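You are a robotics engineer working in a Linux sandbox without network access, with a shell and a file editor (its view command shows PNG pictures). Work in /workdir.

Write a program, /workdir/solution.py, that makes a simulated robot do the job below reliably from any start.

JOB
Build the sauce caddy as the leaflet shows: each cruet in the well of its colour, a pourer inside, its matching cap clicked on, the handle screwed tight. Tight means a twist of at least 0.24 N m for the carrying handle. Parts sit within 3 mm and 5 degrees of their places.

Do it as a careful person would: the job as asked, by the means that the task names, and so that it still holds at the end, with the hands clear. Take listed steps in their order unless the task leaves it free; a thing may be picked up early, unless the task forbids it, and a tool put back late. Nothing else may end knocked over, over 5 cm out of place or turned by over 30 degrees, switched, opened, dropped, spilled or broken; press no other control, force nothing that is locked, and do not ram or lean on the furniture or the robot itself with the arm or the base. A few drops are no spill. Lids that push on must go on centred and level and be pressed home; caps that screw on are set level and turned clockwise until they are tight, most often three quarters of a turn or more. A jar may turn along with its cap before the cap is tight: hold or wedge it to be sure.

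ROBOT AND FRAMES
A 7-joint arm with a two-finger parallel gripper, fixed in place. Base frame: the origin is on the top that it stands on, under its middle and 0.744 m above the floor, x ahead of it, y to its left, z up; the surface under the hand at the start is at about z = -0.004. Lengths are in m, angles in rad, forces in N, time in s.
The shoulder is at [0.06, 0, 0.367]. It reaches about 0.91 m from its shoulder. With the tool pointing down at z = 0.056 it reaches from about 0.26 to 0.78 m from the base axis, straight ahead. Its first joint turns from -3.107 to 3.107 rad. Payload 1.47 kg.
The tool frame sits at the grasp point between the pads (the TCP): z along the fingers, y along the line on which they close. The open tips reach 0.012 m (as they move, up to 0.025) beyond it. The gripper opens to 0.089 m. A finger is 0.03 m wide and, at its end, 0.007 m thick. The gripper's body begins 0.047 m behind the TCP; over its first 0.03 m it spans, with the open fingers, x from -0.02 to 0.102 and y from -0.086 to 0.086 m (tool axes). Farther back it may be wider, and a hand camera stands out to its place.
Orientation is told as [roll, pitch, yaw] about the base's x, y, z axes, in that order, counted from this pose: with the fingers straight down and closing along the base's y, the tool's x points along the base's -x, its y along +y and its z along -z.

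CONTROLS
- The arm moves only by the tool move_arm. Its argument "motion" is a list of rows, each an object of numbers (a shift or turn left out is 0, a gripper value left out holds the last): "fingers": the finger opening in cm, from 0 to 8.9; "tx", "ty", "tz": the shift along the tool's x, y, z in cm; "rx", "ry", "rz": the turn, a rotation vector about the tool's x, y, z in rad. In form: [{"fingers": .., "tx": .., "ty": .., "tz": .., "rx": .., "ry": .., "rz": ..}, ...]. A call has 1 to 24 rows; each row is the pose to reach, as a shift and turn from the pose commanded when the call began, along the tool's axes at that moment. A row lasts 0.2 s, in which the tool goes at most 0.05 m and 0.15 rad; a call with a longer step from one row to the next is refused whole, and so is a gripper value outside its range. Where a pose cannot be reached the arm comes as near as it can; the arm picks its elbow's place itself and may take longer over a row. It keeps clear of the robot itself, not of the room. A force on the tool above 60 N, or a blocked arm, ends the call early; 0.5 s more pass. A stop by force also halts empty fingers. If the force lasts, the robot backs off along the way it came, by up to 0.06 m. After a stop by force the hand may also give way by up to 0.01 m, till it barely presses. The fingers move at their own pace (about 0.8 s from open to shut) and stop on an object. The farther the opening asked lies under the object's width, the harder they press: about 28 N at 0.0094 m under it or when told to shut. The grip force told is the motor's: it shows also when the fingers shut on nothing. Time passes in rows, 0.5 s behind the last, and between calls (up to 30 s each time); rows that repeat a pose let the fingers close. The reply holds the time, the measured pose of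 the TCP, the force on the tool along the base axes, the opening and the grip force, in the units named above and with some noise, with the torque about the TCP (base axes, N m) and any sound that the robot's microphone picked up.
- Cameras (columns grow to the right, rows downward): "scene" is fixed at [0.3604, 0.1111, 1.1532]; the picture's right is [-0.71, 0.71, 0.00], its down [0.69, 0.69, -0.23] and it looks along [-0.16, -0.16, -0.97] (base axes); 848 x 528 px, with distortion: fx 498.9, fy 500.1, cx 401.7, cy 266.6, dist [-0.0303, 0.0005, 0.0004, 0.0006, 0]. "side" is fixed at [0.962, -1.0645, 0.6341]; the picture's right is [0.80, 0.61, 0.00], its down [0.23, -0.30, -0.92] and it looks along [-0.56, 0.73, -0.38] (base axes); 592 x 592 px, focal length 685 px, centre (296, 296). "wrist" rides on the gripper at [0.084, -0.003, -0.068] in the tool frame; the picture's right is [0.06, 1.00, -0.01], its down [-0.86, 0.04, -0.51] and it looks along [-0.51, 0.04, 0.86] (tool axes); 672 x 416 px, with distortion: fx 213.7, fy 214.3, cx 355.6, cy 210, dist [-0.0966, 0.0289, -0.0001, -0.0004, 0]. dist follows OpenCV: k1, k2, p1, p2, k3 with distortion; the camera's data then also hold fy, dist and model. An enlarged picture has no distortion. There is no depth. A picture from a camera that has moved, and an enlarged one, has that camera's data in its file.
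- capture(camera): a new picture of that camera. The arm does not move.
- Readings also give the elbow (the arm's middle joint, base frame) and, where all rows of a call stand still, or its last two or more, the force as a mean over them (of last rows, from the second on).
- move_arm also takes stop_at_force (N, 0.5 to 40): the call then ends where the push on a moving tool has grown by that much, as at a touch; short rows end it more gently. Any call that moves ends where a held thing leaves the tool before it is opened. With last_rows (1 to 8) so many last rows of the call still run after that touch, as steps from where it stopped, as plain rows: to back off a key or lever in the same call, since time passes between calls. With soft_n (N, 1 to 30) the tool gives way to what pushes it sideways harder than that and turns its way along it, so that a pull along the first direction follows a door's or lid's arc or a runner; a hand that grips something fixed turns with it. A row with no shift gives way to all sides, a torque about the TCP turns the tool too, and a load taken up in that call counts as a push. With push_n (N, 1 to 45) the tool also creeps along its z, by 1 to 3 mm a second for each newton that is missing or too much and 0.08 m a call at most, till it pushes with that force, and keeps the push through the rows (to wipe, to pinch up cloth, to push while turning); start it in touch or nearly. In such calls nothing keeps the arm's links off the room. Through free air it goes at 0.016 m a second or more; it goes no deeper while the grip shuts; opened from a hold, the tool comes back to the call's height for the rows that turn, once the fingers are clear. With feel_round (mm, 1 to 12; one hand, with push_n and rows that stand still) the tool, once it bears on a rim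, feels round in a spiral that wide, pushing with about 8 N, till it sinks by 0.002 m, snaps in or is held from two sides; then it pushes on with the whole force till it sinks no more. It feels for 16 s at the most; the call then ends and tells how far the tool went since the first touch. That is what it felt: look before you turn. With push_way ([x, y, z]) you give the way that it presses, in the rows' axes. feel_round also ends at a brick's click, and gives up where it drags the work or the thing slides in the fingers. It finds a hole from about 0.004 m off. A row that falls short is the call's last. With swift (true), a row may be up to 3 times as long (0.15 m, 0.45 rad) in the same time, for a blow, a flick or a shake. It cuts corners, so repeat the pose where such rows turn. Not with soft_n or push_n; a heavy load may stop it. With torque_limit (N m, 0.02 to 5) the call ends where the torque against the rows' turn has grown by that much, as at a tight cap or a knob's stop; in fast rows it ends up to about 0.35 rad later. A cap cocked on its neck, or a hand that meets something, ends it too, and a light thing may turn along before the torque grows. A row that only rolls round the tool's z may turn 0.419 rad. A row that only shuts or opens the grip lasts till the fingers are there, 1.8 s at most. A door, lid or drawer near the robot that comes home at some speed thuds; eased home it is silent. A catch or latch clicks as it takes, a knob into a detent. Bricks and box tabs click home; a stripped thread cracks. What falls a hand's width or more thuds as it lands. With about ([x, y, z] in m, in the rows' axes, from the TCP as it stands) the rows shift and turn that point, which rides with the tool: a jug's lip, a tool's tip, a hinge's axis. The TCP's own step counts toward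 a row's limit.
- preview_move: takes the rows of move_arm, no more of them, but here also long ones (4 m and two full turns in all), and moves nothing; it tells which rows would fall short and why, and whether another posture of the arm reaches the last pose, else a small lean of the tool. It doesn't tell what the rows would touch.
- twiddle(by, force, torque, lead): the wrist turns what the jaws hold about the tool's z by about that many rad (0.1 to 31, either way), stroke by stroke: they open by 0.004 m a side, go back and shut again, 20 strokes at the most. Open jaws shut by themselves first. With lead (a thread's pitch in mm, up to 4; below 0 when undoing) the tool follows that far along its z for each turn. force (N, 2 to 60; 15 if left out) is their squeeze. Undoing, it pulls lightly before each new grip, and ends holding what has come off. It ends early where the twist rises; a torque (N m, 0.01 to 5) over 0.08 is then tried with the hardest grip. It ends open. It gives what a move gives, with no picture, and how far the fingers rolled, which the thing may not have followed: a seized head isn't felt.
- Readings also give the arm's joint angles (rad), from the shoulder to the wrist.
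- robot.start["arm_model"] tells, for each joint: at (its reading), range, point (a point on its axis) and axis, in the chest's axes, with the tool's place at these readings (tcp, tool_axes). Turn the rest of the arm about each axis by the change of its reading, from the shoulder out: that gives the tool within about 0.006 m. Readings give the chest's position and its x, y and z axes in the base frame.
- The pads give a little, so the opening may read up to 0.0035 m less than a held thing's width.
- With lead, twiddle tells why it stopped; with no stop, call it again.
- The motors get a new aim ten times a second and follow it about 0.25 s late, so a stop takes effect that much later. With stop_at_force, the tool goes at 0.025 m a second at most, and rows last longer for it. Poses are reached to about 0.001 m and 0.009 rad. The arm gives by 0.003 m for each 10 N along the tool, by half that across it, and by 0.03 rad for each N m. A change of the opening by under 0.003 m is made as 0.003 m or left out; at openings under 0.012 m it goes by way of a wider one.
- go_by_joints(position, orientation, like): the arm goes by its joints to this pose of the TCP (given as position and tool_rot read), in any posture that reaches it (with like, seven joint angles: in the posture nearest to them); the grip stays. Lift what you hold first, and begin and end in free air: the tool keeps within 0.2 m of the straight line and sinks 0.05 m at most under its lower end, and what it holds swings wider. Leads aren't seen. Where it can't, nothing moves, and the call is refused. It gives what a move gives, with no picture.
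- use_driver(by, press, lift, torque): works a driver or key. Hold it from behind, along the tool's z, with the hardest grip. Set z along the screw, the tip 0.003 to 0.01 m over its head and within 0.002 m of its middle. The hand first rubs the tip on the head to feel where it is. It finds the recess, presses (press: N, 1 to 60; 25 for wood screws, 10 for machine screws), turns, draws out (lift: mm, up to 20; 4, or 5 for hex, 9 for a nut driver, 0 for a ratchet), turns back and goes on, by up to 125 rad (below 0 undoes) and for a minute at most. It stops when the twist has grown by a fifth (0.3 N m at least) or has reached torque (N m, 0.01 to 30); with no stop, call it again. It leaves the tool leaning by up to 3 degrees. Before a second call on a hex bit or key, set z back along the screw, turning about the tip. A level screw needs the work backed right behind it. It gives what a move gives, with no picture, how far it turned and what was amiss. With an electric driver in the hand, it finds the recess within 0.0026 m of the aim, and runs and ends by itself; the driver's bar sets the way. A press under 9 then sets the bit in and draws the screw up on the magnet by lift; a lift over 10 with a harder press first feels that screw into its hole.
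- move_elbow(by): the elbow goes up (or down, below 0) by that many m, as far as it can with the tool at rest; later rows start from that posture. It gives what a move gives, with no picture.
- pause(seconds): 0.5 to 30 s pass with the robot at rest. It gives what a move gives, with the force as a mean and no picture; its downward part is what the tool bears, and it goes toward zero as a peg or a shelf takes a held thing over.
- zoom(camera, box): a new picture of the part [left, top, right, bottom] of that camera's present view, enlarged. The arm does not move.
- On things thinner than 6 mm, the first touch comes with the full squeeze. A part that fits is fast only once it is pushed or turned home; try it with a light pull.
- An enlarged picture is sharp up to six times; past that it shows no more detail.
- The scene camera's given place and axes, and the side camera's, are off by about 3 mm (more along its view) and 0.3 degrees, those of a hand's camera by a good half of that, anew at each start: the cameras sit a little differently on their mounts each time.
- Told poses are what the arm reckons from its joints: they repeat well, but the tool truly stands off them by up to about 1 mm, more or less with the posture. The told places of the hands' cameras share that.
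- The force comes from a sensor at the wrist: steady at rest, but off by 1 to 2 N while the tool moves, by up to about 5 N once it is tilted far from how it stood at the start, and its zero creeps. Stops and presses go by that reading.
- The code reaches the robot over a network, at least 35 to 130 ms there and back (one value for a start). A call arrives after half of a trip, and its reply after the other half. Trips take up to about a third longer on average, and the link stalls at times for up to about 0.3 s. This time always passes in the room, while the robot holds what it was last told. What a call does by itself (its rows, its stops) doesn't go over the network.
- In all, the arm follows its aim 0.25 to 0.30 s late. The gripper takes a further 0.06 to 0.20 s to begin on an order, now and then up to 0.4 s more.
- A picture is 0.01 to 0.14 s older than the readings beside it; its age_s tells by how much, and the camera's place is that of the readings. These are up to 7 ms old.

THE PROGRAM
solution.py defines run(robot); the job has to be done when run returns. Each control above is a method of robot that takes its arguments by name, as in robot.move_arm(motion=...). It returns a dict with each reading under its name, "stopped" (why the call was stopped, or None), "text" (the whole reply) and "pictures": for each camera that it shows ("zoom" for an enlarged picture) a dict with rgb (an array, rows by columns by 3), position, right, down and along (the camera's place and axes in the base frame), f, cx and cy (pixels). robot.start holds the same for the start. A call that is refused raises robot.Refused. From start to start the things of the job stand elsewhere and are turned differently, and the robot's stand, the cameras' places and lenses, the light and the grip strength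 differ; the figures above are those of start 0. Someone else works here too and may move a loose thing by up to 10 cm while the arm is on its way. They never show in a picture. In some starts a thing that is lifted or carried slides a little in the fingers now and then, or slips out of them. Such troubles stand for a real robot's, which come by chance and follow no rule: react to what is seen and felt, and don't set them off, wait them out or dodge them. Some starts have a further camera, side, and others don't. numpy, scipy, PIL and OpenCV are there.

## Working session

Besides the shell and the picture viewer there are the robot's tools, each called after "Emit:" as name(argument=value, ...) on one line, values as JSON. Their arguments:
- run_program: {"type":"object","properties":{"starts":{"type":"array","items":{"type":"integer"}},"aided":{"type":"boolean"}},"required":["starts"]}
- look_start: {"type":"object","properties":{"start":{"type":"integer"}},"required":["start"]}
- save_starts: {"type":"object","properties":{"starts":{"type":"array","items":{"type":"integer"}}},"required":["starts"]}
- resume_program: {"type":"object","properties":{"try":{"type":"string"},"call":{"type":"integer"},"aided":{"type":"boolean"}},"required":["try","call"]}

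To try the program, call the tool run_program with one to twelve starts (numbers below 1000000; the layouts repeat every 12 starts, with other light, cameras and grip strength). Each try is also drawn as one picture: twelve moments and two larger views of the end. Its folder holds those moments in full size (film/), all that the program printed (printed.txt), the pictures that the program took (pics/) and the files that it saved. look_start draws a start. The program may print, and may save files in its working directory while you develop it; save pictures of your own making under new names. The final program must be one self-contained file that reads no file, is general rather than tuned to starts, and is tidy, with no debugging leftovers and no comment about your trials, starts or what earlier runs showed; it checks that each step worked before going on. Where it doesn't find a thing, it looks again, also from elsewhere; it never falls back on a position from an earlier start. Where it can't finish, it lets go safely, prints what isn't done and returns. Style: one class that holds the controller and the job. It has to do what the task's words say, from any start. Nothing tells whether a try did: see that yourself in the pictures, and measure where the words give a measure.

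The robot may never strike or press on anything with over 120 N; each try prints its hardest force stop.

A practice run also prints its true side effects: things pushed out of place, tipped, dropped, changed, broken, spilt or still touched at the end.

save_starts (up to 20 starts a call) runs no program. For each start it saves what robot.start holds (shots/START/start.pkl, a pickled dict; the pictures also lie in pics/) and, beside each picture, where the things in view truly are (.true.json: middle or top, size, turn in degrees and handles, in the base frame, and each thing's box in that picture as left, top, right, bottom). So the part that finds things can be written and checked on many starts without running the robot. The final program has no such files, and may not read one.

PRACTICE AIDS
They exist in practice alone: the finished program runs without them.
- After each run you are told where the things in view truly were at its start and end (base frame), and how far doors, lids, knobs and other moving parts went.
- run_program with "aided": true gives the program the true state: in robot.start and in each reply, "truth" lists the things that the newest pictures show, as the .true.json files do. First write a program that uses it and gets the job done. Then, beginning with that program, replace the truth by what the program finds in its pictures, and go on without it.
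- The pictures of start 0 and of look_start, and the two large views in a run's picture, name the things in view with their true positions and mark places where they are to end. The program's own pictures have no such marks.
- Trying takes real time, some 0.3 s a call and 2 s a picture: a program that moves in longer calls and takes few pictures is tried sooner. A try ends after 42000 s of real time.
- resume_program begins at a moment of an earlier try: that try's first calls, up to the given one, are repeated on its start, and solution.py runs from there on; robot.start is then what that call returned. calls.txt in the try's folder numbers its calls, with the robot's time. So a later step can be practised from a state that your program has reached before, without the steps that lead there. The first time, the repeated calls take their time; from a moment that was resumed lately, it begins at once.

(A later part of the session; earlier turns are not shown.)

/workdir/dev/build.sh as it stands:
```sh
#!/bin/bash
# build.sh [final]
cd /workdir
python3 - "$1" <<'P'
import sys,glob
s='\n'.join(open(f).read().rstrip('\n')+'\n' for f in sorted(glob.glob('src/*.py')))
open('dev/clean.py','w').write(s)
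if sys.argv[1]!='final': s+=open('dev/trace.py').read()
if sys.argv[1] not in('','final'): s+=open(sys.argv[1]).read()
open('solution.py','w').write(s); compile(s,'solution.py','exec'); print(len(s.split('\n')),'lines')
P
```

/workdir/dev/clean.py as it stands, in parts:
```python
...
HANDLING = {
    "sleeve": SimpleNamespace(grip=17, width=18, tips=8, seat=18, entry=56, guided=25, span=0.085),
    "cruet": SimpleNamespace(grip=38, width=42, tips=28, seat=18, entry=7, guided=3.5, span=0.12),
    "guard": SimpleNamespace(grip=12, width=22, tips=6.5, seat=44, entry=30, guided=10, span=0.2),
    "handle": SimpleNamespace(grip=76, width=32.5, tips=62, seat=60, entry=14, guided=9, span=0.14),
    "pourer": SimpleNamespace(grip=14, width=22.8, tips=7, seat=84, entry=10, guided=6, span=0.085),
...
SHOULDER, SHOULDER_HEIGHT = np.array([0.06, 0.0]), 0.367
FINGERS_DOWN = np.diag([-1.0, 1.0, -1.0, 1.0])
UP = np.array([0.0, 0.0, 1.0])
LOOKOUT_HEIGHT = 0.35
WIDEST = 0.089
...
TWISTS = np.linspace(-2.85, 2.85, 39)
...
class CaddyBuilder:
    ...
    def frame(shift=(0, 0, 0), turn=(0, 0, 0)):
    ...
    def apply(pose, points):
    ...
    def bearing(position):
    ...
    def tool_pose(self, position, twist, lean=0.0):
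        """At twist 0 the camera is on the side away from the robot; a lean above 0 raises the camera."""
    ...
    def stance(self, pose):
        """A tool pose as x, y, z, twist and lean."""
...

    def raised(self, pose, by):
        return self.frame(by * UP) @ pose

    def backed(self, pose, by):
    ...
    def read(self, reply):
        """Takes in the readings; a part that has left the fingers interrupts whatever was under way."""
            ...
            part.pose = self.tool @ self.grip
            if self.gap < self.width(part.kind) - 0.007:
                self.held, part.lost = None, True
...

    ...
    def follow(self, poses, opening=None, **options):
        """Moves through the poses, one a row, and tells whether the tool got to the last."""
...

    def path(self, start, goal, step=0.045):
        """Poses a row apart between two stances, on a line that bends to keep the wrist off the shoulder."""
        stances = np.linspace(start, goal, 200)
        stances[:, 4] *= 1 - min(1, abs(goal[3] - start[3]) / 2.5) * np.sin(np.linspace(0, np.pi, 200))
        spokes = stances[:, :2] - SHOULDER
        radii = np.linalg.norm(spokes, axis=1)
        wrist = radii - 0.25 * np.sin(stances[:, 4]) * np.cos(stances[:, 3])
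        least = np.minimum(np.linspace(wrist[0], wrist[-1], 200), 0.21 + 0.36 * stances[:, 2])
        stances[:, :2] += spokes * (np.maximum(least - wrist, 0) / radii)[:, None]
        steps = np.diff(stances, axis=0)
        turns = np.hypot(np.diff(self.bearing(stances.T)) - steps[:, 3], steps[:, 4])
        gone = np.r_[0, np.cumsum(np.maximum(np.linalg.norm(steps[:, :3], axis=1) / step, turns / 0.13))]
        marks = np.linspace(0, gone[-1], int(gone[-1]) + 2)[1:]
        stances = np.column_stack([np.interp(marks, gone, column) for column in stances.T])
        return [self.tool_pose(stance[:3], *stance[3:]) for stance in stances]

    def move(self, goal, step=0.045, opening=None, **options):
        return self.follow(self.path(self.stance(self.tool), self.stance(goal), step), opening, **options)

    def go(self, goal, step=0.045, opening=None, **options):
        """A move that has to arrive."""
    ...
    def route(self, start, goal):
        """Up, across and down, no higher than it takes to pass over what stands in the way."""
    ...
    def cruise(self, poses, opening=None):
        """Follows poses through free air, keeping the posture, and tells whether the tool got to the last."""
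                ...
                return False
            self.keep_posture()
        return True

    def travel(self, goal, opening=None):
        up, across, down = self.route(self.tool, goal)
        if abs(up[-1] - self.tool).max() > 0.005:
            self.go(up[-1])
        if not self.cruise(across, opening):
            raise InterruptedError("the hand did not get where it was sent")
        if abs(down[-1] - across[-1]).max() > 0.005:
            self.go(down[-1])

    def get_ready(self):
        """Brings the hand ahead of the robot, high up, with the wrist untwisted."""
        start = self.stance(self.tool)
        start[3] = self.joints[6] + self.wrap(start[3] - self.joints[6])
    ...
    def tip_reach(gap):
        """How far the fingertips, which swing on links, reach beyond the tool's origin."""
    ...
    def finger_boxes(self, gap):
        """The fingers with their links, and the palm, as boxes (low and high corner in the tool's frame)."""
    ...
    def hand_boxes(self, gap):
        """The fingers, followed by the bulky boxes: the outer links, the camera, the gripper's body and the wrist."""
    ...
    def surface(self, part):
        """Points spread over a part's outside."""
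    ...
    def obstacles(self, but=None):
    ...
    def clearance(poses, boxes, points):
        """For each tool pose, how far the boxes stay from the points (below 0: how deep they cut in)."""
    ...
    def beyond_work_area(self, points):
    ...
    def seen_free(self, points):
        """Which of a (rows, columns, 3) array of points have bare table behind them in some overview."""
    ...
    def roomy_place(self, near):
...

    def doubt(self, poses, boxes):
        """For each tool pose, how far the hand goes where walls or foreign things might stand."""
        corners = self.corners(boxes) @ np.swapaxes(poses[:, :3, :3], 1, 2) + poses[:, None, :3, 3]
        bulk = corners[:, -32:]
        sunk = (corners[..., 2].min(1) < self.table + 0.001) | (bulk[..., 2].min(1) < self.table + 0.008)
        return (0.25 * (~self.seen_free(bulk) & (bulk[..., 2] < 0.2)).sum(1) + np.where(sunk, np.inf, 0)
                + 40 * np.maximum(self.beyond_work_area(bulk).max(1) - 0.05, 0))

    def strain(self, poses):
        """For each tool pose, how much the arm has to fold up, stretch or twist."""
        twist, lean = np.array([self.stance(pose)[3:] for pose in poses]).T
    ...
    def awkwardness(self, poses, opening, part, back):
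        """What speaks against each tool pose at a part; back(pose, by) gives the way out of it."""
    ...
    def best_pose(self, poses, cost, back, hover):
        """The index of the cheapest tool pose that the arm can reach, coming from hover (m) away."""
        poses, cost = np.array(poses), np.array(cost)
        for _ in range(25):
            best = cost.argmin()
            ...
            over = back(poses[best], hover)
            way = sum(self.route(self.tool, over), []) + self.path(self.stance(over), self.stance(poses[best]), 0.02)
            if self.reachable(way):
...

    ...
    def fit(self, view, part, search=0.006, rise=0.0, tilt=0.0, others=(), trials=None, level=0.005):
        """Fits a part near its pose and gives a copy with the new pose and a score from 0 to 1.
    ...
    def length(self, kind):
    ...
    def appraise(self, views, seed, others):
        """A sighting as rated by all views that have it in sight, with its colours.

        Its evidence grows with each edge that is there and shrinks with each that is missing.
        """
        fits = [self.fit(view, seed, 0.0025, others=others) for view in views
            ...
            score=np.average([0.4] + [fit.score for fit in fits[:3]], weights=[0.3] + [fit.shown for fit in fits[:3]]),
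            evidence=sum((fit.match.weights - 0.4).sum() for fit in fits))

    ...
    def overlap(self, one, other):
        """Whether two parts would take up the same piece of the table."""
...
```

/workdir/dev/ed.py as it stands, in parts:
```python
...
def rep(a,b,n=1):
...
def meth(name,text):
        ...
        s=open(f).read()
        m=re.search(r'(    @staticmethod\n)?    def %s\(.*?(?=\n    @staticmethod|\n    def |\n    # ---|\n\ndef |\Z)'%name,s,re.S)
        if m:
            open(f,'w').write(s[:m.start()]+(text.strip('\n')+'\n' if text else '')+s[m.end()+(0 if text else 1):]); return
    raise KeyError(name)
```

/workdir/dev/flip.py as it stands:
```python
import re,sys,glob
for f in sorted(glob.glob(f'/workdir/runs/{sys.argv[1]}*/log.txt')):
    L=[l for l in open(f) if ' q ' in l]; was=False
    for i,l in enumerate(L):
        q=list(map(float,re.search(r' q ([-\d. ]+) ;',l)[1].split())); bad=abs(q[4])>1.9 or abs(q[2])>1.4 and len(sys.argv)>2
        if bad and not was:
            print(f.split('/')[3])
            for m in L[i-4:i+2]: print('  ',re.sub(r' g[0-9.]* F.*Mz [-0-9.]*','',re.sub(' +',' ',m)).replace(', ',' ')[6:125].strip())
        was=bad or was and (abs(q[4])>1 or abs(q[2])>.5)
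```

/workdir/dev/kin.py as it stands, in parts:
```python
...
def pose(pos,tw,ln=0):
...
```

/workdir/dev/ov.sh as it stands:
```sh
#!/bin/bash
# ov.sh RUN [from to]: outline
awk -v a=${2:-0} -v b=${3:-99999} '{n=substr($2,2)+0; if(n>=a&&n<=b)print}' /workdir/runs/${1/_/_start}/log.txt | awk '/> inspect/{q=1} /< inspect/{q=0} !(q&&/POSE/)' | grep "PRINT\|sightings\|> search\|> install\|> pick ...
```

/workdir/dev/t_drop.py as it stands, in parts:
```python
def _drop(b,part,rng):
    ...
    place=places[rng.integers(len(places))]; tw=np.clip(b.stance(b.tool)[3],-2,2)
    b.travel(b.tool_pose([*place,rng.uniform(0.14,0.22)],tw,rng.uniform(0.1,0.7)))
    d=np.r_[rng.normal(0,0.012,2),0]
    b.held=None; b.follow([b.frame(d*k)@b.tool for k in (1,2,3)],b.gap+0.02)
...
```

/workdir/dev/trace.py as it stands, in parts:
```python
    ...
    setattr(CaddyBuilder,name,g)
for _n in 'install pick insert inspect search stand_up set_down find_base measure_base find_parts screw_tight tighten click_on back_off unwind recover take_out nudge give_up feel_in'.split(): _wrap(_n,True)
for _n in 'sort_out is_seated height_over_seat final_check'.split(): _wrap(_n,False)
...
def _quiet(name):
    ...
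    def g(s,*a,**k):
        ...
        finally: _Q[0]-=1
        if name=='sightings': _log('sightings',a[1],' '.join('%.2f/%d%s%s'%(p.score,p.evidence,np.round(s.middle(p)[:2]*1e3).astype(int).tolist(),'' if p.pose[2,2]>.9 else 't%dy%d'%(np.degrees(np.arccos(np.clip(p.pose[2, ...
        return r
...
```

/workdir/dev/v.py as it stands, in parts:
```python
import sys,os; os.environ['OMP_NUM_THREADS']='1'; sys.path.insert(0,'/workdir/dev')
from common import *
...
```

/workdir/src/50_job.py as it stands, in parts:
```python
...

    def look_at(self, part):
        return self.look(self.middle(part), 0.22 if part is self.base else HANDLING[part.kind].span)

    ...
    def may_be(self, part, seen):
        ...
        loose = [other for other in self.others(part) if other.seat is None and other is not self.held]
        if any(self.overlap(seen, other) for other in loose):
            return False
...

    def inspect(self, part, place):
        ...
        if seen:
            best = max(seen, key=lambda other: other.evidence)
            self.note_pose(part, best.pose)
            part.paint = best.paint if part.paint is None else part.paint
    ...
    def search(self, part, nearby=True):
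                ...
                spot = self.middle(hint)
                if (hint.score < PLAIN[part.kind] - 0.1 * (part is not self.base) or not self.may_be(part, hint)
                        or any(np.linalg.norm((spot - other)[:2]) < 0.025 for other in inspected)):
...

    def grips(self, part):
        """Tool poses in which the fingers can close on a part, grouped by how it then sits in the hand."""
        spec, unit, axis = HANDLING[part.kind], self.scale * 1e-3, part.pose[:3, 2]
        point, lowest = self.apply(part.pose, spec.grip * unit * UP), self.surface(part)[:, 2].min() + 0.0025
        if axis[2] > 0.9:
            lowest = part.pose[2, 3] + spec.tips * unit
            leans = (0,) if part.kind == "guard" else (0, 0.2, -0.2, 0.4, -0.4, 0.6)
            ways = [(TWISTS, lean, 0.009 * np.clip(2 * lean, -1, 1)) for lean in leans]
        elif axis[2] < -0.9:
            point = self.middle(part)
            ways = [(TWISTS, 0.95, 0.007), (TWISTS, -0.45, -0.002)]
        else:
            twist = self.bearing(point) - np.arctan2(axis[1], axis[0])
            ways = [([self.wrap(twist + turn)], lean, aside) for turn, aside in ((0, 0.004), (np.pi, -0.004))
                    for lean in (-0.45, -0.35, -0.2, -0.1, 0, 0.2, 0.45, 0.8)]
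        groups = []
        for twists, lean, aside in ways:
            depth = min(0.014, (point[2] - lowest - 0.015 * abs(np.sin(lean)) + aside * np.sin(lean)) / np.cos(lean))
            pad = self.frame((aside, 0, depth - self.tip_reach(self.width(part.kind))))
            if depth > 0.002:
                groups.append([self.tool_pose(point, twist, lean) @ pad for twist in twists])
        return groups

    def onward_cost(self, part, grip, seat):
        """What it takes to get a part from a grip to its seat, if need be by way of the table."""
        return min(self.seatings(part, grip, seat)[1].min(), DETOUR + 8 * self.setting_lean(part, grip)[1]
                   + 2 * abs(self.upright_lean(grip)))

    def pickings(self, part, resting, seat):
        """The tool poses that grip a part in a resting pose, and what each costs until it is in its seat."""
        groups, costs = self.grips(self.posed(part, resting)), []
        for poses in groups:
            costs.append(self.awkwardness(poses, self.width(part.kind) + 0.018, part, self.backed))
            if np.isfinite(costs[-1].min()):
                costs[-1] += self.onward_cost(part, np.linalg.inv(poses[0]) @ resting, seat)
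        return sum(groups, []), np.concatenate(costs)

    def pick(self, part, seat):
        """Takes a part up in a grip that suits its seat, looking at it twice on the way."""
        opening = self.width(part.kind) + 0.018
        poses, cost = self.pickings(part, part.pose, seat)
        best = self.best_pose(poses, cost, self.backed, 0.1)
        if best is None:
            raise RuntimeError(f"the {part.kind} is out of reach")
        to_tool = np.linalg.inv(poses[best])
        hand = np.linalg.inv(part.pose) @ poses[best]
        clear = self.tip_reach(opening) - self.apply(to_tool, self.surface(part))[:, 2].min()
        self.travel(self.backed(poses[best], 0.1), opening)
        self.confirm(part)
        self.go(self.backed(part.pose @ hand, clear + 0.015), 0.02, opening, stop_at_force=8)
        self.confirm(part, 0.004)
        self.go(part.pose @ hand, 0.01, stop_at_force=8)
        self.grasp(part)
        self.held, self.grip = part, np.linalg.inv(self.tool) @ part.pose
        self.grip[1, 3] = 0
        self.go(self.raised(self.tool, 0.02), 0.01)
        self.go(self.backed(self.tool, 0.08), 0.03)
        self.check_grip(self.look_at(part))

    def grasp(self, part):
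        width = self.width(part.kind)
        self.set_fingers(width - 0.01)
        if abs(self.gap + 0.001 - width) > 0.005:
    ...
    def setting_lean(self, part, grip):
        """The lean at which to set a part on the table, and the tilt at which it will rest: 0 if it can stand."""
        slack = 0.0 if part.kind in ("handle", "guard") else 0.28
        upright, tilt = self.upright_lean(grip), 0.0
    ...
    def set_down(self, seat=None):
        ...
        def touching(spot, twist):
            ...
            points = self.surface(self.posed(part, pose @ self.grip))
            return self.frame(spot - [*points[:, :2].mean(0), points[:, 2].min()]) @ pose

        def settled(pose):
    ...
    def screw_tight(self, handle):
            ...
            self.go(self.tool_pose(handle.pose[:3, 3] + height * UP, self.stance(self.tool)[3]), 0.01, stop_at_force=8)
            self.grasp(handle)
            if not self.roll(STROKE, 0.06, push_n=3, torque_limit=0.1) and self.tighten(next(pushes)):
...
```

```bash
cd /workdir && cat > /tmp/e3.py <<'P'
import sys; sys.path.insert(0,'/workdir/dev')
from ed import *
rep('''            if self.gap < self.width(part.kind) - 0.007:''','''            if self.gap < self.width(part.kind, self.grip) - 0.007:''')
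meth('path','''    def path(self, start, goal, step=0.045):
        """Poses a row apart between two stances.

        The hand stands straight while it twists, which keeps the wrist from flipping over,
        and its line bends to keep the wrist off the shoulder.
        """
        straightened = np.array([1, 1, 1, 1, np.clip(1.5 - 3 * abs(goal[3] - start[3]), 0, 1)])
        stances = np.linspace(start * straightened, goal * straightened, 120)
        spokes = stances[:, :2] - SHOULDER
        radii = np.linalg.norm(spokes, axis=1)
        least = np.minimum(np.linspace(self.wrist_radius(start), self.wrist_radius(goal), 120), 0.21 + 0.36 * stances[:, 2])
        stances[:, :2] += spokes * (np.maximum(least - self.wrist_radius(stances.T), 0) / radii)[:, None]
        stances = np.vstack([start, stances, goal])
        steps = np.diff(stances, axis=0)
        turns = np.hypot(np.diff(self.bearing(stances.T)) - steps[:, 3], steps[:, 4]) / np.clip(3 * step, 0.06, 0.13)
        gone = np.r_[0, np.cumsum(np.maximum(np.linalg.norm(steps[:, :3], axis=1) / step, turns))]
        marks = np.linspace(0, gone[-1], int(gone[-1]) + 2)[1:]
        stances = np.column_stack([np.interp(marks, gone, column) for column in stances.T])
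        return [self.tool_pose(stance[:3], *stance[3:]) for stance in stances]
''')
rep('''    def raised(self''','''    @staticmethod
    def wrist_radius(stance):
        """About how far the wrist is from the shoulder, as seen from above."""
        x, y, _, twist, lean = stance
        return np.hypot(x - SHOULDER[0], y - SHOULDER[1]) - 0.25 * np.sin(lean) * np.cos(twist)

    def raised(self''')
meth('route','''    def route(self, goal):
        """Up, across and down, no higher than it takes to pass over what stands in the way."""
        points, boxes, floor = self.obstacles(self.held), self.hand_boxes(WIDEST), 0.105
        if self.held:
            load = self.apply(np.linalg.inv(self.tool), self.surface(self.held))
            boxes = np.r_[self.hand_boxes(self.gap), [[load.min(0), load.max(0)]]]
            floor = 0.02 + max(self.length(part.kind) for part in self.parts[1:] if part.seat is None)
        hanging = -min((self.corners(boxes) @ pose[2, :3]).min() for pose in (self.tool, goal))
        start, goal = self.stance(self.tool), self.stance(goal)
        for height in self.table + hanging + np.arange(min(floor, 0.105), 0.2, 0.015):
            begin, end = (np.r_[stance[:2], max(height, stance[2]), stance[3:]] for stance in (start, goal))
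            room = self.clearance(self.path(begin, end, 0.02), boxes, points)
            if room.min() > 0.01 and room[2:-3].min(initial=1) > 0.02:
                break
        return [self.path(start, begin), self.path(begin, end, 0.024 if self.held else 0.045), self.path(end, goal)]
''')
rep('self.route(self.tool, over)','self.route(over)')
meth('cruise','''    def cruise(self, poses, opening=None, **options):
        """Follows poses through free air, keeping the posture, and tells whether the tool got to the last."""
        for stretch in np.array_split(poses, len(poses) // (20 if self.held else 12) + 1):
            start = self.stance(self.tool)
            if not self.follow(stretch, opening, **options):
                self.follow(self.path(self.stance(self.tool), start, 0.02)[:2])
                return False
            self.keep_posture()
        return True
''')
meth('travel','''    def travel(self, goal, opening=None):
        """Goes over the work to a pose, feeling its way if something unknown may stand there."""
        self.unflip()
        up, across, down = self.route(goal)
        care = {"stop_at_force": 12} if self.doubt(goal[None], self.hand_boxes(self.gap))[0] > 3 else {}
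        if abs(up[-1] - self.tool).max() > 0.005:
            self.go(up[-1], 0.03)
        if not self.cruise(across, opening, **care):
            raise InterruptedError("the hand did not get where it was sent")
        if abs(down[-1] - across[-1]).max() > 0.005:
            self.go(down[-1], 0.03, **care)
''')
meth('keep_posture','''    def change_posture(self, like):
        """Takes the posture nearest to some joint angles, with the tool where it is."""
        try:
            self.read(self.robot.go_by_joints(position=list(self.reply["position"]),
                                              orientation=list(self.reply["tool_rot"]), like=list(map(float, like))))
        except self.robot.Refused:
            pass

    def keep_posture(self):
        """Swings the elbow, which wanders sideways as the hand moves, back over the line to the wrist."""
        swing = np.inf
        while 0.28 < abs(self.joints[2]) < abs(swing) - 0.1:
            swing = self.joints[2]
            self.change_posture(self.joints + np.clip(swing, -0.45, 0.45) * np.array([1, 0, -1, 0, 0, 0, 0]))

    def unflip(self):
        """Turns the wrist back, high over a roomy place, if it has flipped over."""
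        if abs(self.joints[4]) > np.pi / 2 and self.joints[5] < -0.2:
            start = self.stance(self.tool)
            high, place = np.r_[start[:2], max(start[2], 0.25), start[3:]], self.roomy_place(start)
            if self.cruise(self.path(start, high) + self.path(high, np.r_[place, LOOKOUT_HEIGHT, start[3], 0])):
                self.change_posture([self.bearing(place), -0.4, 0, 2.4, 0, 1.2, start[3]])
''')
rep('''        poses, cost = np.array(poses), np.array(cost)
        for _ in range(25):''','''        self.unflip()
        poses, cost = np.array(poses), np.array(cost)
        for _ in range(25):''')
meth('doubt','''    def doubt(self, poses, boxes):
        """For each tool pose, how far the hand goes where walls or foreign things might stand."""
        corners = self.corners(boxes) @ np.swapaxes(poses[:, :3, :3], 1, 2) + poses[:, None, :3, 3]
        heights, bulky = corners[..., 2] - self.table, np.arange(8 * len(boxes)) >= 8 * len(boxes) - 32
        beyond = self.beyond_work_area(corners)
        unknown = (beyond > 0) | (np.linalg.norm(corners[..., :2] - SHOULDER, axis=2) < 0.2)
        unseen = ~self.seen_free(corners) & np.where(bulky, heights < 0.2, unknown & (heights < 0.03))
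        return (0.25 * unseen.sum(1) + 40 * np.maximum(beyond[:, bulky].max(1) - 0.05, 0)
                + np.where((heights < np.where(bulky, 0.008, 0.001)).any(1), np.inf, 0))
''')
# vision
rep('''        """A sighting as rated by all views that have it in sight, with its colours.

        Its evidence grows with each edge that is there and shrinks with each that is missing.
        """''','''        """A sighting as rated by all views that have it in sight, with its colours and its count of edge points."""''')
rep('evidence=sum((fit.match.weights - 0.4).sum() for fit in fits))','weights=np.concatenate([[], *(fit.match.weights for fit in fits)]))')
rep('''            best = max(seen, key=lambda other: other.evidence)
''','''            chance = 0.55 * max(other.weights.mean() for other in seen)
            best = max(seen, key=lambda other: (other.weights - chance).sum())
''')
rep('with its colours and its count of edge points','with its colours and how plain each edge point is')
# job
meth('width','''    @staticmethod
    def by_ends(grip):
        return abs(grip[1, 2]) > 0.5

    def width(self, kind, grip=FINGERS_DOWN):
        """How far apart a part holds the fingers."""
        return self.length(kind) if self.by_ends(grip) else HANDLING[kind].width * self.scale * 1e-3
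''')
rep('if any(self.overlap(seen, other) for other in loose):','if any(self.overlap(seen, other) for other in loose if (other.kind == "guard") == (part.kind == "guard")):')
rep('PLAIN[part.kind] - 0.1 * (part is not self.base)','PLAIN[part.kind] - 0.13 * (part is not self.base)')
meth('grips','''    def grips(self, part):
        """Tool poses in which the fingers can close on a part, grouped by how it then sits in the hand."""
        spec, unit, axis = HANDLING[part.kind], self.scale * 1e-3, part.pose[:3, 2]
        point, middle = self.apply(part.pose, spec.grip * unit * UP), self.middle(part)
        lowest = self.surface(part)[:, 2].min() + 0.0025
        if axis[2] > 0.9:
            lowest = part.pose[2, 3] + spec.tips * unit
            leans = (0,) if part.kind == "guard" else (0, 0.2, -0.2, 0.4, -0.4, 0.6)
            ways = [(point, TWISTS, lean, 0.009 * np.clip(2 * lean, -1, 1)) for lean in leans]
        elif axis[2] < -0.9:
            ways = [(middle, TWISTS, 0.95, 0.007), (middle, TWISTS, -0.45, -0.002)]
        else:
            along = self.bearing(point) - np.arctan2(axis[1], axis[0])
            across = self.bearing(middle) - np.arctan2(axis[1], axis[0]) + np.array([-0.5, 0.5]) * np.pi
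            ways = [(point, [along + turn], lean, aside) for turn, aside in ((0, 0.004), (np.pi, -0.004))
                    for lean in (-0.45, -0.35, -0.2, -0.1, 0, 0.2, 0.45, 0.8)]
            if self.length(part.kind) < WIDEST - 0.005:
                ways += [(middle, across, lean, aside) for lean in (-0.4, 0, 0.3, 0.6) for aside in (0, 0.008, -0.008)]
        groups = []
        for spot, twists, lean, aside in ways:
            poses = [self.tool_pose(spot, twist, lean) for twist in twists]
            depth = min(0.014, (spot[2] - lowest - 0.015 * abs(np.sin(lean)) + aside * np.sin(lean)) / np.cos(lean))
            reach = self.tip_reach(self.width(part.kind, np.linalg.inv(poses[0]) @ part.pose))
            if depth > 0.002:
                groups.append([pose @ self.frame((aside, 0, depth - reach)) for pose in poses])
        return groups
''')
meth('pickings','''    def pickings(self, part, resting, seat):
        """The tool poses that grip a part in a resting pose, and what each costs until it is in its seat."""
        groups, costs = self.grips(self.posed(part, resting)), []
        for poses in groups:
            grip = np.linalg.inv(poses[0]) @ resting
            costs.append(self.awkwardness(poses, self.opening(part.kind, grip), part, self.backed))
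            if np.isfinite(costs[-1].min()):
                costs[-1] += self.onward_cost(part, grip, seat)
        return sum(groups, []), np.concatenate(costs)
''')
rep('''    def look_at(''','''    def opening(self, kind, grip):
        return min(self.width(kind, grip) + 0.018, WIDEST)

    def look_at(''')
meth('pick','''    def pick(self, part, seat):
        """Takes a part up in a grip that suits its seat, looking at it twice on the way."""
        poses, cost = self.pickings(part, part.pose, seat)
        best = self.best_pose(poses, cost, self.backed, 0.1)
        if best is None:
            raise RuntimeError(f"the {part.kind} is out of reach")
        grip = np.linalg.inv(poses[best]) @ part.pose
        opening = self.opening(part.kind, grip)
        clear = self.tip_reach(opening) - self.surface(self.posed(part, grip))[:, 2].min()
        self.travel(self.backed(poses[best], 0.1), opening)
        self.confirm(part)
        self.go(self.backed(part.pose @ np.linalg.inv(grip), clear + 0.015), 0.02, opening, stop_at_force=8)
        self.confirm(part, 0.004)
        self.go(part.pose @ np.linalg.inv(grip), 0.01, stop_at_force=8)
        self.grasp(part, self.width(part.kind, grip))
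        self.held, self.grip = part, np.linalg.inv(self.tool) @ part.pose
        self.grip[1, 3] = grip[1, 3]
        self.go(self.raised(self.tool, 0.02), 0.01)
        self.go(self.backed(self.tool, 0.04), 0.02)
        self.check_grip(self.look_at(part))
''')
rep('''    def grasp(self, part):
        width = self.width(part.kind)
''','''    def grasp(self, part, width):
''')
rep('self.grasp(handle)','self.grasp(handle, self.width("handle"))')
meth('upright_lean','''    def upright_lean(self, grip):
        """The tool's lean at which a part in this grip is upright."""
        return np.pi if self.by_ends(grip) else np.arctan2(grip[0, 2], -grip[2, 2])
''')
rep('''        slack = 0.0 if part.kind in''','''        if self.by_ends(grip):
            return 0.0, np.pi / 2
        slack = 0.0 if part.kind in''')
rep('''            return self.frame(spot - [*points[:, :2].mean(0), points[:, 2].min()]) @ pose
''','''            fingers = self.apply(pose, self.corners(self.finger_boxes(self.gap)))
            return self.frame(spot - [*points[:, :2].mean(0), min(*points[:, 2], *fingers[:, 2] - 0.002)]) @ pose
''')
s=open('/workdir/dev/trace.py').read()
s=s.replace('p.evidence,','len(p.weights),').replace("back_off unwind","back_off change_posture_ unwind")
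open('/workdir/dev/trace.py','w').write(s)
P
python3 /tmp/e3.py
python3 - <<'P'
s=open('/workdir/dev/t_drop.py').read()
s=s.replace("rng.uniform(0.14,0.22)],tw,rng.uniform(0.1,0.7)","rng.uniform(0.12,0.16)],tw,rng.uniform(0.1,0.5)").replace("normal(0,0.012,2)","normal(0,0.008,2)")
open('/workdir/dev/t_drop.py','w').write(s)
P
dev/build.sh dev/t_drop.py
```

```text
1537 lines
```

Emit:
run_program(starts=[121,125,130,128])

```text
start 121: the program ran to its end; ended at 1063 s after 677 calls; force stops 0; side effects: none; picture: runs/018_start121/film.png
truly, at the start (base frame, m): round caddy base middle [0.363, 0.091, 0.032], turned -50.0 degrees; steel sleeve middle [0.495, -0.138, 0.007], turned -134.0 degrees; five-ring guard middle [0.621, -0.059, 0.001], turned -60.0 degrees; white cruet middle [0.321, 0.263, 0.034], turned 177.0 degrees; pourer middle [0.56, 0.109, 0.008], turned -112.0 degrees; black cruet middle [0.245, 0.322, 0.034], turned -141.0 degrees; pourer middle [0.389, -0.217, 0.008], turned 71.0 degrees; yellow cruet middle [0.041, 0.329, 0.034], turned -116.0 degrees; pourer middle [0.162, 0.481, 0.008], turned 76.0 degrees; red cruet middle [0.248, -0.118, 0.034], turned 139.0 degrees; pourer middle [0.128, 0.388, 0.008], turned 47.0 degrees; green cruet middle [0.234, 0.189, 0.034], turned -74.0 degrees; pourer middle [0.385, 0.261, 0.008], turned -135.0 degrees; carrying handle middle [0.523, -0.346, 0.01], turned 122.0 degrees; white cruet cap middle [0.456, 0.208, 0.01], turned 5.0 degrees; black cruet cap middle [0.32, -0.1, 0.01], turned -34.0 degrees
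truly, at the end (base frame, m): round caddy base middle [0.363, 0.091, 0.032], turned -50.0 degrees; steel sleeve middle [0.447, -0.158, 0.007], turned -128.0 degrees; five-ring guard middle [0.621, -0.059, 0.001], turned -60.0 degrees; white cruet middle [0.321, 0.263, 0.034], turned 177.0 degrees; pourer middle [0.56, 0.109, 0.008], turned -112.0 degrees; black cruet middle [0.235, 0.385, 0.034], turned -141.0 degrees; pourer middle [0.389, -0.217, 0.008], turned 71.0 degrees; yellow cruet middle [0.041, 0.329, 0.034], turned -116.0 degrees; pourer middle [0.162, 0.483, 0.008], turned 77.0 degrees; red cruet middle [0.248, -0.118, 0.034], turned 139.0 degrees; pourer middle [0.435, -0.06, 0.008], turned -67.0 degrees; green cruet middle [0.105, 0.357, 0.034], turned -42.0 degrees; pourer middle [0.472, -0.256, 0.008], turned 13.0 degrees; carrying handle middle [0.523, -0.346, 0.01], turned 122.0 degrees; white cruet cap middle [0.456, 0.208, 0.01], turned 5.0 degrees; black cruet cap middle [0.206, 0.416, 0.01], turned -116.0 degrees
dropped cap [0.206 0.363 0.01 ]
RECOVERED cap 3
dropped pourer [ 0.506 -0.099  0.008]
RECOVERED pourer 3
dropped sleeve [ 0.461 -0.116  0.006]
upset the sleeve slipped out of the fingers
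RECOVERED sleeve 4
dropped cruet [0.155 0.327 0.033]
RECOVERED cruet 1
dropped cap [0.237 0.41  0.01 ]
RECOVERED cap 1
dropped pourer [ 0.391 -0.205  0.008]
RECOVERED pourer 2

start 125: the program ran to its end; ended at 1887 s after 1023 calls; force stops 0; side effects: none; picture: runs/018_start125/film.png
truly, at the start (base frame, m): round caddy base middle [0.29, -0.291, 0.027], turned -87.0 degrees; steel sleeve middle [0.153, -0.375, 0.004], turned 67.0 degrees; five-ring guard middle [0.321, -0.539, -0.001], turned -124.0 degrees; white cruet middle [0.155, -0.292, 0.028], turned -148.0 degrees; pourer middle [0.186, -0.508, 0.005], turned -75.0 degrees; black cruet middle [0.363, 0.145, 0.028], turned 145.0 degrees; pourer middle [0.375, 0.006, 0.005], turned 158.0 degrees; yellow cruet middle [0.426, -0.031, 0.028], turned -126.0 degrees; pourer middle [0.526, 0.124, 0.005], turned -167.0 degrees; red cruet middle [0.378, -0.147, 0.028], turned -89.0 degrees; pourer middle [0.044, -0.472, 0.005], turned 178.0 degrees; green cruet middle [0.516, -0.015, 0.028], turned 5.0 degrees; pourer middle [0.124, -0.514, 0.005], turned -95.0 degrees; carrying handle middle [0.248, -0.417, 0.006], turned 178.0 degrees; white cruet cap middle [0.054, -0.163, 0.007], turned 28.0 degrees; black cruet cap middle [0.427, -0.31, 0.007], turned 23.0 degrees
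truly, at the end (base frame, m): 
upset the cap is not where it was
dropped cap [ 0.049 -0.409  0.007]
RECOVERED cap 4
dropped pourer [ 0.452 -0.043  0.005]
upset the hand did not get where it was sent
upset the hand did not get where it was sent
upset the hand did not get where it was sent
upset the hand did not get where it was sent
upset the hand did not get where it was sent
upset the hand did not get where it was sent
upset the hand did not get where it was sent
FAILED pourer attempts
dropped sleeve [ 0.38  -0.001  0.003]
upset the hand did not get where it was sent
upset the hand did not get where it was sent
RECOVERED sleeve 5
dropped cruet [ 0.392 -0.016  0.027]
RECOVERED cruet 3
dropped cap [ 0.465 -0.04   0.007]
upset the hand did not get where it was sent
upset the hand did not get where it was sent
upset the hand did not get where it was sent
upset the hand did not get where it was sent
upset the hand did not get where it was sent
upset the hand did not get where it was sent
upset the hand did not get where it was sent
FAILED cap attempts
~~~~~~~~~^^^^^^
ValueError: The truth value of an array with more than one element is ambiguous. Use a.any() or a.all()

start 130: the program ran to its end; ended at 960 s after 614 calls; force stops 0; side effects: none; picture: runs/018_start130/film.png
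truly, at the start (base frame, m): round caddy base middle [0.33, -0.128, 0.031], turned -9.0 degrees; steel sleeve middle [0.174, -0.241, 0.008], turned -11.0 degrees; five-ring guard middle [0.368, -0.403, 0.004], turned -99.0 degrees; white cruet middle [0.439, 0.134, 0.032], turned -22.0 degrees; pourer middle [0.175, -0.415, 0.01], turned 64.0 degrees; black cruet middle [0.33, 0.005, 0.032], turned -115.0 degrees; pourer middle [0.252, -0.006, 0.01], turned -55.0 degrees; yellow cruet middle [0.164, 0.113, 0.032], turned -11.0 degrees; pourer middle [0.283, -0.271, 0.01], turned 163.0 degrees; red cruet middle [0.403, 0.28, 0.032], turned -15.0 degrees; pourer middle [0.229, -0.433, 0.01], turned 14.0 degrees; green cruet middle [0.304, 0.069, 0.032], turned -84.0 degrees; pourer middle [0.146, -0.164, 0.01], turned -103.0 degrees; carrying handle middle [0.196, -0.32, 0.011], turned 41.0 degrees; white cruet cap middle [0.405, -0.021, 0.012], turned 91.0 degrees; black cruet cap middle [0.107, -0.349, 0.012], turned -118.0 degrees
truly, at the end (base frame, m): round caddy base middle [0.33, -0.128, 0.031], turned -9.0 degrees; steel sleeve middle [0.32, -0.281, 0.008], turned 87.0 degrees; five-ring guard middle [0.368, -0.403, 0.004], turned -99.0 degrees; white cruet middle [0.439, 0.134, 0.032], turned -22.0 degrees; pourer middle [0.133, -0.565, 0.007], turned -112.0 degrees; black cruet middle [0.33, 0.005, 0.032], turned -115.0 degrees; pourer middle [0.252, -0.006, 0.01], turned -55.0 degrees; yellow cruet middle [0.164, 0.113, 0.032], turned -11.0 degrees; pourer middle [0.014, -0.184, 0.007], turned -3.0 degrees; red cruet middle [0.259, -0.242, 0.032], turned 38.0 degrees; pourer middle [0.348, 0.117, 0.01], turned -163.0 degrees; green cruet middle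 [0.304, 0.069, 0.032], turned -84.0 degrees; pourer middle [0.146, -0.164, 0.01], turned -103.0 degrees; carrying handle middle [0.183, -0.293, 0.011], turned -26.0 degrees; white cruet cap middle [0.405, 0.031, 0.012], turned -95.0 degrees; black cruet cap middle [0.107, -0.349, 0.012], turned -118.0 degrees
dropped cap [0.362 0.033 0.011]
RECOVERED cap 2
dropped pourer [ 0.201 -0.28   0.009]
FAILED pourer the pourer is out of reach
dropped sleeve [ 0.218 -0.297  0.008]
RECOVERED sleeve 2
dropped cruet [ 0.164 -0.426  0.031]
RECOVERED cruet 2
upset the cap is not where it was
dropped cap [0.389 0.02  0.011]
RECOVERED cap 3
dropped pourer [ 0.238 -0.255  0.009]
upset the hand did not get where it was sent
RECOVERED pourer 3

start 128: the program ran to its end; ended at 915 s after 572 calls; force stops 0; side effects: none; picture: runs/018_start128/film.png
truly, at the start (base frame, m): round caddy base middle [0.261, -0.309, 0.025], turned 111.0 degrees; steel sleeve middle [0.502, -0.052, 0.002], turned 81.0 degrees; five-ring guard middle [0.376, -0.554, -0.002], turned -99.0 degrees; white cruet middle [0.403, -0.115, 0.026], turned -167.0 degrees; pourer middle [0.045, -0.588, 0.004], turned 43.0 degrees; black cruet middle [0.347, -0.117, 0.026], turned 119.0 degrees; pourer middle [0.233, -0.599, 0.004], turned -43.0 degrees; yellow cruet middle [0.242, -0.064, 0.026], turned -107.0 degrees; pourer middle [0.27, 0.015, 0.004], turned 81.0 degrees; red cruet middle [0.082, -0.201, 0.026], turned 26.0 degrees; pourer middle [0.376, 0.033, 0.004], turned 33.0 degrees; green cruet middle [0.342, -0.031, 0.026], turned -49.0 degrees; pourer middle [0.096, -0.262, 0.004], turned -128.0 degrees; carrying handle middle [0.016, -0.484, 0.005], turned -42.0 degrees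; white cruet cap middle [0.076, -0.383, 0.006], turned -147.0 degrees; black cruet cap middle [0.116, -0.641, 0.006], turned -7.0 degrees
truly, at the end (base frame, m): round caddy base middle [0.261, -0.309, 0.025], turned 111.0 degrees; steel sleeve middle [0.446, -0.01, -0.002], turned -21.0 degrees; five-ring guard middle [0.376, -0.554, -0.002], turned -99.0 degrees; white cruet middle [0.416, -0.118, 0.026], turned -168.0 degrees; pourer middle [0.069, -0.31, 0.004], turned 135.0 degrees; black cruet middle [0.325, -0.125, 0.026], turned 125.0 degrees; pourer middle [0.233, -0.599, 0.004], turned -43.0 degrees; yellow cruet middle [0.38, -0.033, 0.01], turned 134.0 degrees; pourer middle [0.27, 0.015, 0.004], turned 81.0 degrees; red cruet middle [0.082, -0.201, 0.026], turned 26.0 degrees; pourer middle [0.376, 0.033, 0.004], turned 33.0 degrees; green cruet middle [0.339, -0.028, 0.026], turned -50.0 degrees; pourer middle [0.191, -0.515, 0.002], turned -170.0 degrees; carrying handle middle [0.016, -0.484, 0.005], turned -42.0 degrees; white cruet cap middle [0.396, -0.397, 0.006], turned -63.0 degrees; black cruet cap middle [0.116, -0.641, 0.006], turned -7.0 degrees
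dropped cap [ 0.142 -0.422  0.005]
RECOVERED cap 2
dropped pourer [ 0.112 -0.532  0.003]
RECOVERED pourer 1
upset the sleeve slipped out of the fingers
FAILED sleeve the sleeve was not found
dropped cruet [ 0.307 -0.135  0.025]
FAILED cruet the cruet is out of reach
dropped cap [ 0.142 -0.51   0.005]
RECOVERED cap 2
dropped pourer [ 0.415 -0.186  0.003]
RECOVERED pourer 2
```

```bash
cd /workdir; python3 dev/flip.py 018 x | head -30; grep -c leant runs/018*/log.txt; grep -h END runs/018*/log.txt; grep -B2 "PRINT upset the hand" runs/018_start125/log.txt runs/018_start130/log.txt -h | grep -v "^--\|PRINT" | sed 's/^ *[0-9.]* //; s/  */ /g; s/, / /g' | awk 'NR%2==1' | cut -c1-215
```

```text
runs/018_start121/log.txt:0
runs/018_start125/log.txt:0
runs/018_start128/log.txt:0
runs/018_start130/log.txt:2
1063.3 #677 END real 1073 cpu 265 MB 272
1886.9 #1023 END real 1992 cpu 658 MB 321
 915.3 #572 END real 938 cpu 276 MB 283
 960.0 #614 END real 906 cpu 230 MB 282
#370 . m2 {'stop_at_force': 12} P[0.622 -0.4 0.196 2.516 -0.295] g89.5 F [-1.0 0.6 1.9] Mz -0.03 q -0.6 0.7 -0.1 1.4 0.4 0.8 2.2 ; STOP stopped in row 2: the force
#410 . m4 {'stop_at_force': 8} P[0.533 -0.068 0.089 0.856 -0.192] g40.0 F [-1.4 0.0 1.5] Mz -0.10 q -0.3 0.5 0.2 2.1 0.1 0.7 0.7 ; STOP stopped in row 3: the force
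#416 . m4 {'stop_at_force': 8} P[0.534 -0.069 0.092 0.843 -0.187] g40.0 F [-1.0 -0.3 1.1] Mz -0.10 q -0.3 0.5 0.1 2.1 0.1 0.7 0.7 ; STOP stopped in row 3: the force
#422 . m4 {'stop_at_force': 8} P[0.533 -0.067 0.09 0.838 -0.189] g40.0 F [-1.4 0.4 0.8] Mz -0.11 q -0.3 0.5 0.1 2.1 0.1 0.7 0.7 ; STOP stopped in row 3: the force
#426 . m2 {'stop_at_force': 12} P[0.547 -0.087 0.12 0.815 -0.311] g40.0 F [-5.2 2.6 9.6] Mz -0.30 q -0.4 0.6 0.1 1.9 0.2 0.9 0.6 ; 
#430 . m3 {'stop_at_force': 12} P[0.545 -0.086 0.126 0.812 -0.321] g40.0 F [-1.7 0.6 2.3] Mz -0.14 q -0.4 0.5 0.1 1.9 0.2 0.9 0.6 ; STOP stopped in row 3: the force
#434 . m3 {'stop_at_force': 12} P[0.546 -0.087 0.128 0.824 -0.305] g40.0 F [-1.7 0.5 2.1] Mz -0.14 q -0.3 0.5 0.1 1.9 0.2 0.9 0.6 ; STOP stopped in row 3: the force
#489 . m9 {'stop_at_force': 12} P[0.674 -0.114 0.213 -2.481 -0.257] g88.7 F [-0.9 1.1 0.4] Mz -0.04 q 0.1 0.5 -0.3 1.8 0.0 0.7 -2.4 ; STOP stopped in row 8: the force
#528 . m11 {'stop_at_force': 12} P[0.621 -0.12 0.193 -0.507 0.007] g88.7 F [-0.2 0.2 -0.1] Mz -0.01 q 0.1 0.5 -0.4 1.8 0.3 0.9 -0.7 ; STOP stopped in row 9: the force
#834 . m8 {'stop_at_force': 12} P[0.447 0.2 0.203 -1.967 0.052] g88.7 F [-0.8 -2.0 0.4] Mz 0.21 q 0.4 0.1 0.0 2.3 0.1 0.7 -2.0 ; STOP stopped in row 6: the force
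#865 . m9 {'stop_at_force': 12} P[0.437 0.197 0.156 -1.958 0.012] g88.7 F [-0.1 -1.7 0.3] Mz 0.14 q 0.3 0.2 0.2 2.4 -0.0 0.6 -1.9 ; STOP stopped in row 7: the force
#895 . m7 {'stop_at_force': 12} P[0.416 0.196 0.223 -2.031 0.01] g88.7 F [0.0 -2.1 1.0] Mz -0.12 q 0.4 -0.1 0.1 2.4 0.0 0.8 -2.1 ; STOP stopped in row 6: the force
#927 . m7 {'stop_at_force': 12} P[0.417 0.186 0.226 -2.4 0.005] g88.7 F [-0.2 -0.6 0.2] Mz -0.03 q 0.2 -0.1 0.2 2.4 0.0 0.8 -2.4 ; STOP stopped in row 6: the force
#958 . m8 {'stop_at_force': 12} P[0.417 0.188 0.179 -2.286 -0.002] g88.7 F [-0.8 -2.1 0.8] Mz -0.01 q 0.4 0.0 0.1 2.5 0.0 0.6 -2.3 ; STOP stopped in row 7: the force
#990 . m8 {'stop_at_force': 12} P[0.447 0.2 0.203 -1.969 0.052] g88.7 F [-0.6 -2.6 1.5] Mz 0.16 q 0.2 0.1 0.2 2.3 0.0 0.7 -2.0 ; STOP stopped in row 6: the force
#1020 . m9 {'stop_at_force': 12} P[0.437 0.198 0.158 -1.956 0.016] g88.7 F [-0.6 -2.1 0.8] Mz 0.20 q 0.4 0.2 0.1 2.4 0.0 0.6 -2.0 ; STOP stopped in row 7: the force
#584 . m4 P[0.348 0.138 0.04 2.022 1.084] g45.9 F [4.0 -2.2 -2.0] Mz -0.54 q 0.7 0.8 0.2 2.0 -0.8 1.4 3.0 ; STOP the wrist leant on something up to 15 N | stops so far: 1 | stopped in row 3: the arm was blocked; the
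```

View /workdir/runs/018_start125/film.png

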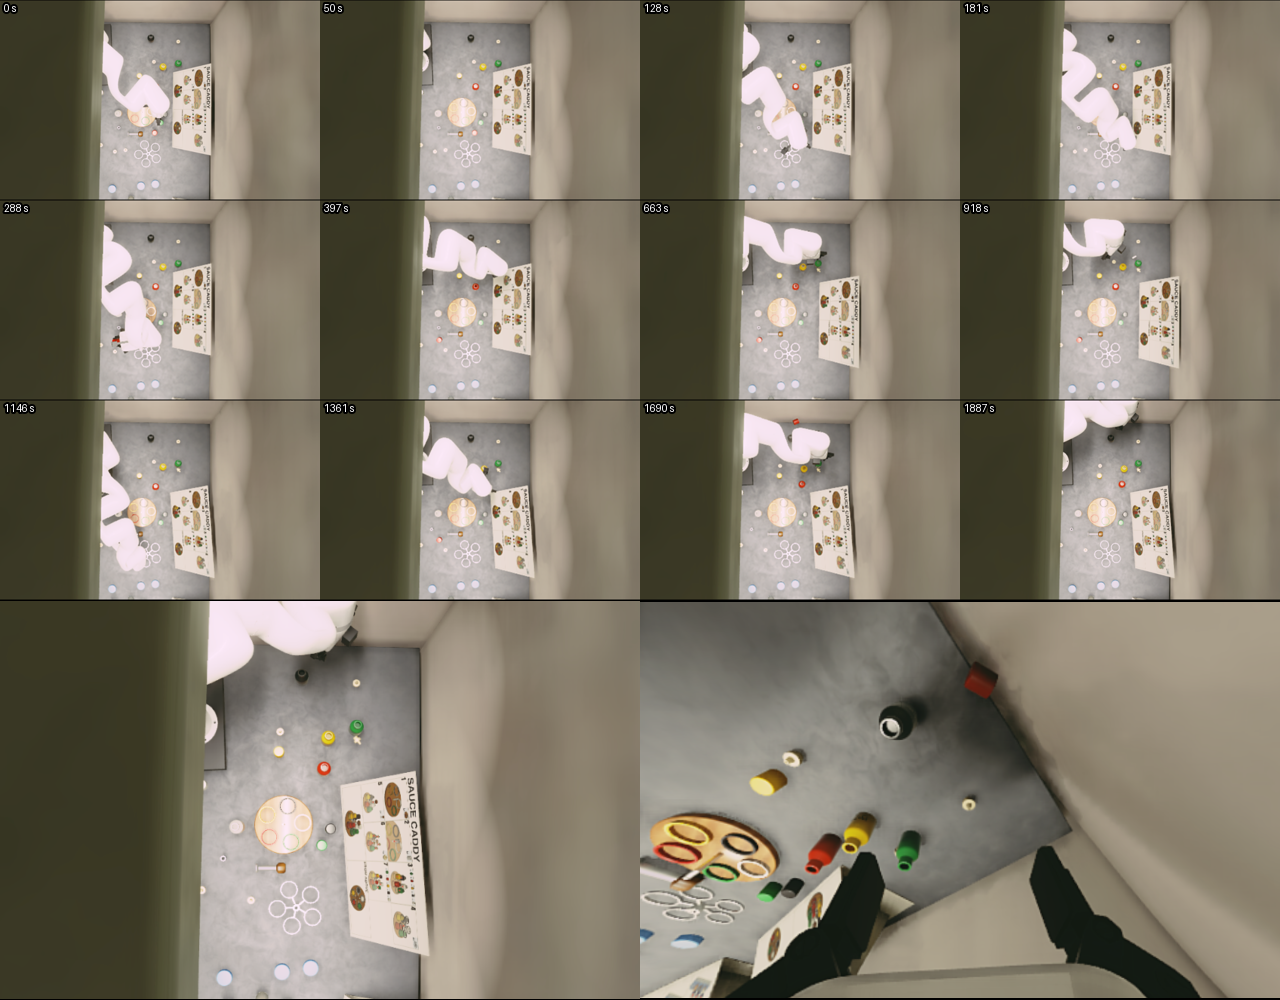

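```bash
cd /workdir && dev/ov.sh 018_125 325 412 130; dev/ov.sh 018_125 805 836 130; echo; dev/ov.sh 018_130 150 260 130 | grep -B8 FAILED;  dev/ov.sh 018_130 570 590 130; echo; dev/ov.sh 018_128 0 999 130 | grep -B9 FAILED
```

```text
#328 sightings pourer 0.34/875[502 -407]t127y-18 0.33/1043[503 -403]t67y-175 0.24/1085[480 -437]t68y-164
#328 < inspect False
#346 sightings pourer 0.82/578[526 124] 0.70/309[374 7] 0.63/163[521 -49]t89y-57 0.54/83[628 -396]t90y11 0.46/46[705 -395]t127y-73
#368 sightings pourer 0.29/926[610 -408]t128y177 0.26/1154[643 -389]t89y-177 0.26/914[611 -419]t128y-169 0.25/1047[661 -382]t68y17
#368 < inspect False
#371 PRINT upset the hand did not get where it was sent
#372 > search pourer/None@[452.2 -42.5 -9.3]
#384 sightings pourer 0.77/277[375 7] 0.71/222[527 124] 0.62/351[520 -50]t90y-55 0.41/209[371 10]t128y142 0.40/113[529 126]t128y35
#405 sightings pourer 0.70/957[520 -50]t89y-56 0.41/814[521 -51]t127y-55 0.33/995[520 -50]t68y-66
#405 < inspect True
#405 > pick pourer/None@[512.8 -38.1 1.6] ax[0.55 -0.83 0.0] P[-0.045 -0.033 0.081 0.302 3.142]
#406 POSE P[0.525 -0.056 0.021 0.868 -0.2] cost 24.8929 24.8929
#411 PRINT upset the hand did not get where it was sent
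#412 > pick pourer/None@[512.7 -37.4 1.5] ax[0.55 -0.83 -0.02] P[-0.045 -0.033 0.081 0.302 3.142]
#817 sightings cap 0.39/150[285 -74]t89y26 0.31/196[284 -74]t90y178 0.24/136[438 -38]t180y-98
#832 sightings cap 0.72/34[397 -356] 0.68/49[397 -355]t180y80 0.62/39[425 -310] 0.60/52[396 -355]t89y86 0.52/51[425 -308]t180y71 0
#835 PRINT upset the hand did not get where it was sent
#836 > search cap/red@[464.6 -40.2 -9.3]

#159 PRINT dropped pourer [0.201 -0.28 0.009]
#159 > search pourer/None@[201.0 -279.6 -4.5]
#177 sightings pourer 0.69/239[145 -165] 0.67/275[232 -432] 0.62/287[178 -415] 0.59/407[200 -280]t67y-34 0.49/160[143 -163]t128y14
#190 sightings pourer 0.68/1051[200 -280]t67y-37 0.42/850[199 -279]t128y168 0.31/850[200 -279]t128y-3
#190 < inspect True
#190 > pick pourer/None@[189.9 -272.1 2.2] ax[0.74 -0.56 0.37] P[0.017 -0.052 0.079 0.875 3.142]
#190 POSE None cost inf None
#190 PRINT FAILED pourer the pourer is out of reach
#574 > set_down P[0.017 -0.052 0.079 0.875 3.142]
#575 POSE P[0.349 0.129 0.023 2.0 1.092] cost 10.796 10.796
#585 PRINT upset the hand did not get where it was sent
#586 > search pourer/None@[348.8 112.2 -4.5]

#263 sightings sleeve 0.61/23[805 -354]t90y-22 0.53/41[798 -349] 0.45/26[761 -247]t90y-23 0.45/25[800 -260]t89y-11 0.44/376[492 -9
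#285 sightings sleeve 
#285 < inspect False
#301 sightings sleeve 0.49/27[387 -542]t90y74 0.47/27[383 -569]t90y-96 0.41/237[45 -585] 0.41/289[129 -503] 0.39/90[230 -598]
#318 sightings sleeve 0.40/559[367 -527]t90y153 0.39/587[367 -531]t90y-25 0.37/537[392 -546]t89y-9
#318 < inspect False
#334 sightings sleeve 0.41/588[395 -542]t89y81 0.38/568[394 -541]t90y-27 0.38/578[392 -546]t89y-11 0.34/556[363 -576]t90y-78
#334 < inspect False
#350 sightings sleeve 0.44/177[230 -599] 0.42/30[-444 -372]t89y85 0.39/28[268 7] 0.38/63[383 -572]t89y-89 0.37/284[45 -584] 0.36/2
#350 PRINT FAILED sleeve the sleeve was not found
#351 > pick cruet/yellow@[241.7 -64.3 -10.5] P[0.017 -0.052 0.017 0.878 3.142]
#352 POSE P[0.242 -0.064 0.044 0.75 -0.4] cost 3.2882 3.2882
#369 PRINT dropped cruet [0.307 -0.135 0.025]
#369 > search cruet/yellow@[307.5 -135.4 -10.5]
#385 sightings cruet 0.77/330[415 -118] 0.71/286[338 -28] 0.70/423[379 -33]t90y-136 0.62/431[324 -125] 0.26/345[337 -14]t90y97
#398 sightings cruet 0.66/901[379 -33]t90y-135
#398 < inspect True
#398 > pick cruet/yellow@[404.9 -7.6 9.3] ax[-0.71 -0.7 -0.0] P[0.017 -0.052 0.017 0.878 3.142]
#398 POSE None cost inf None
#398 PRINT FAILED cruet the cruet is out of reach
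```

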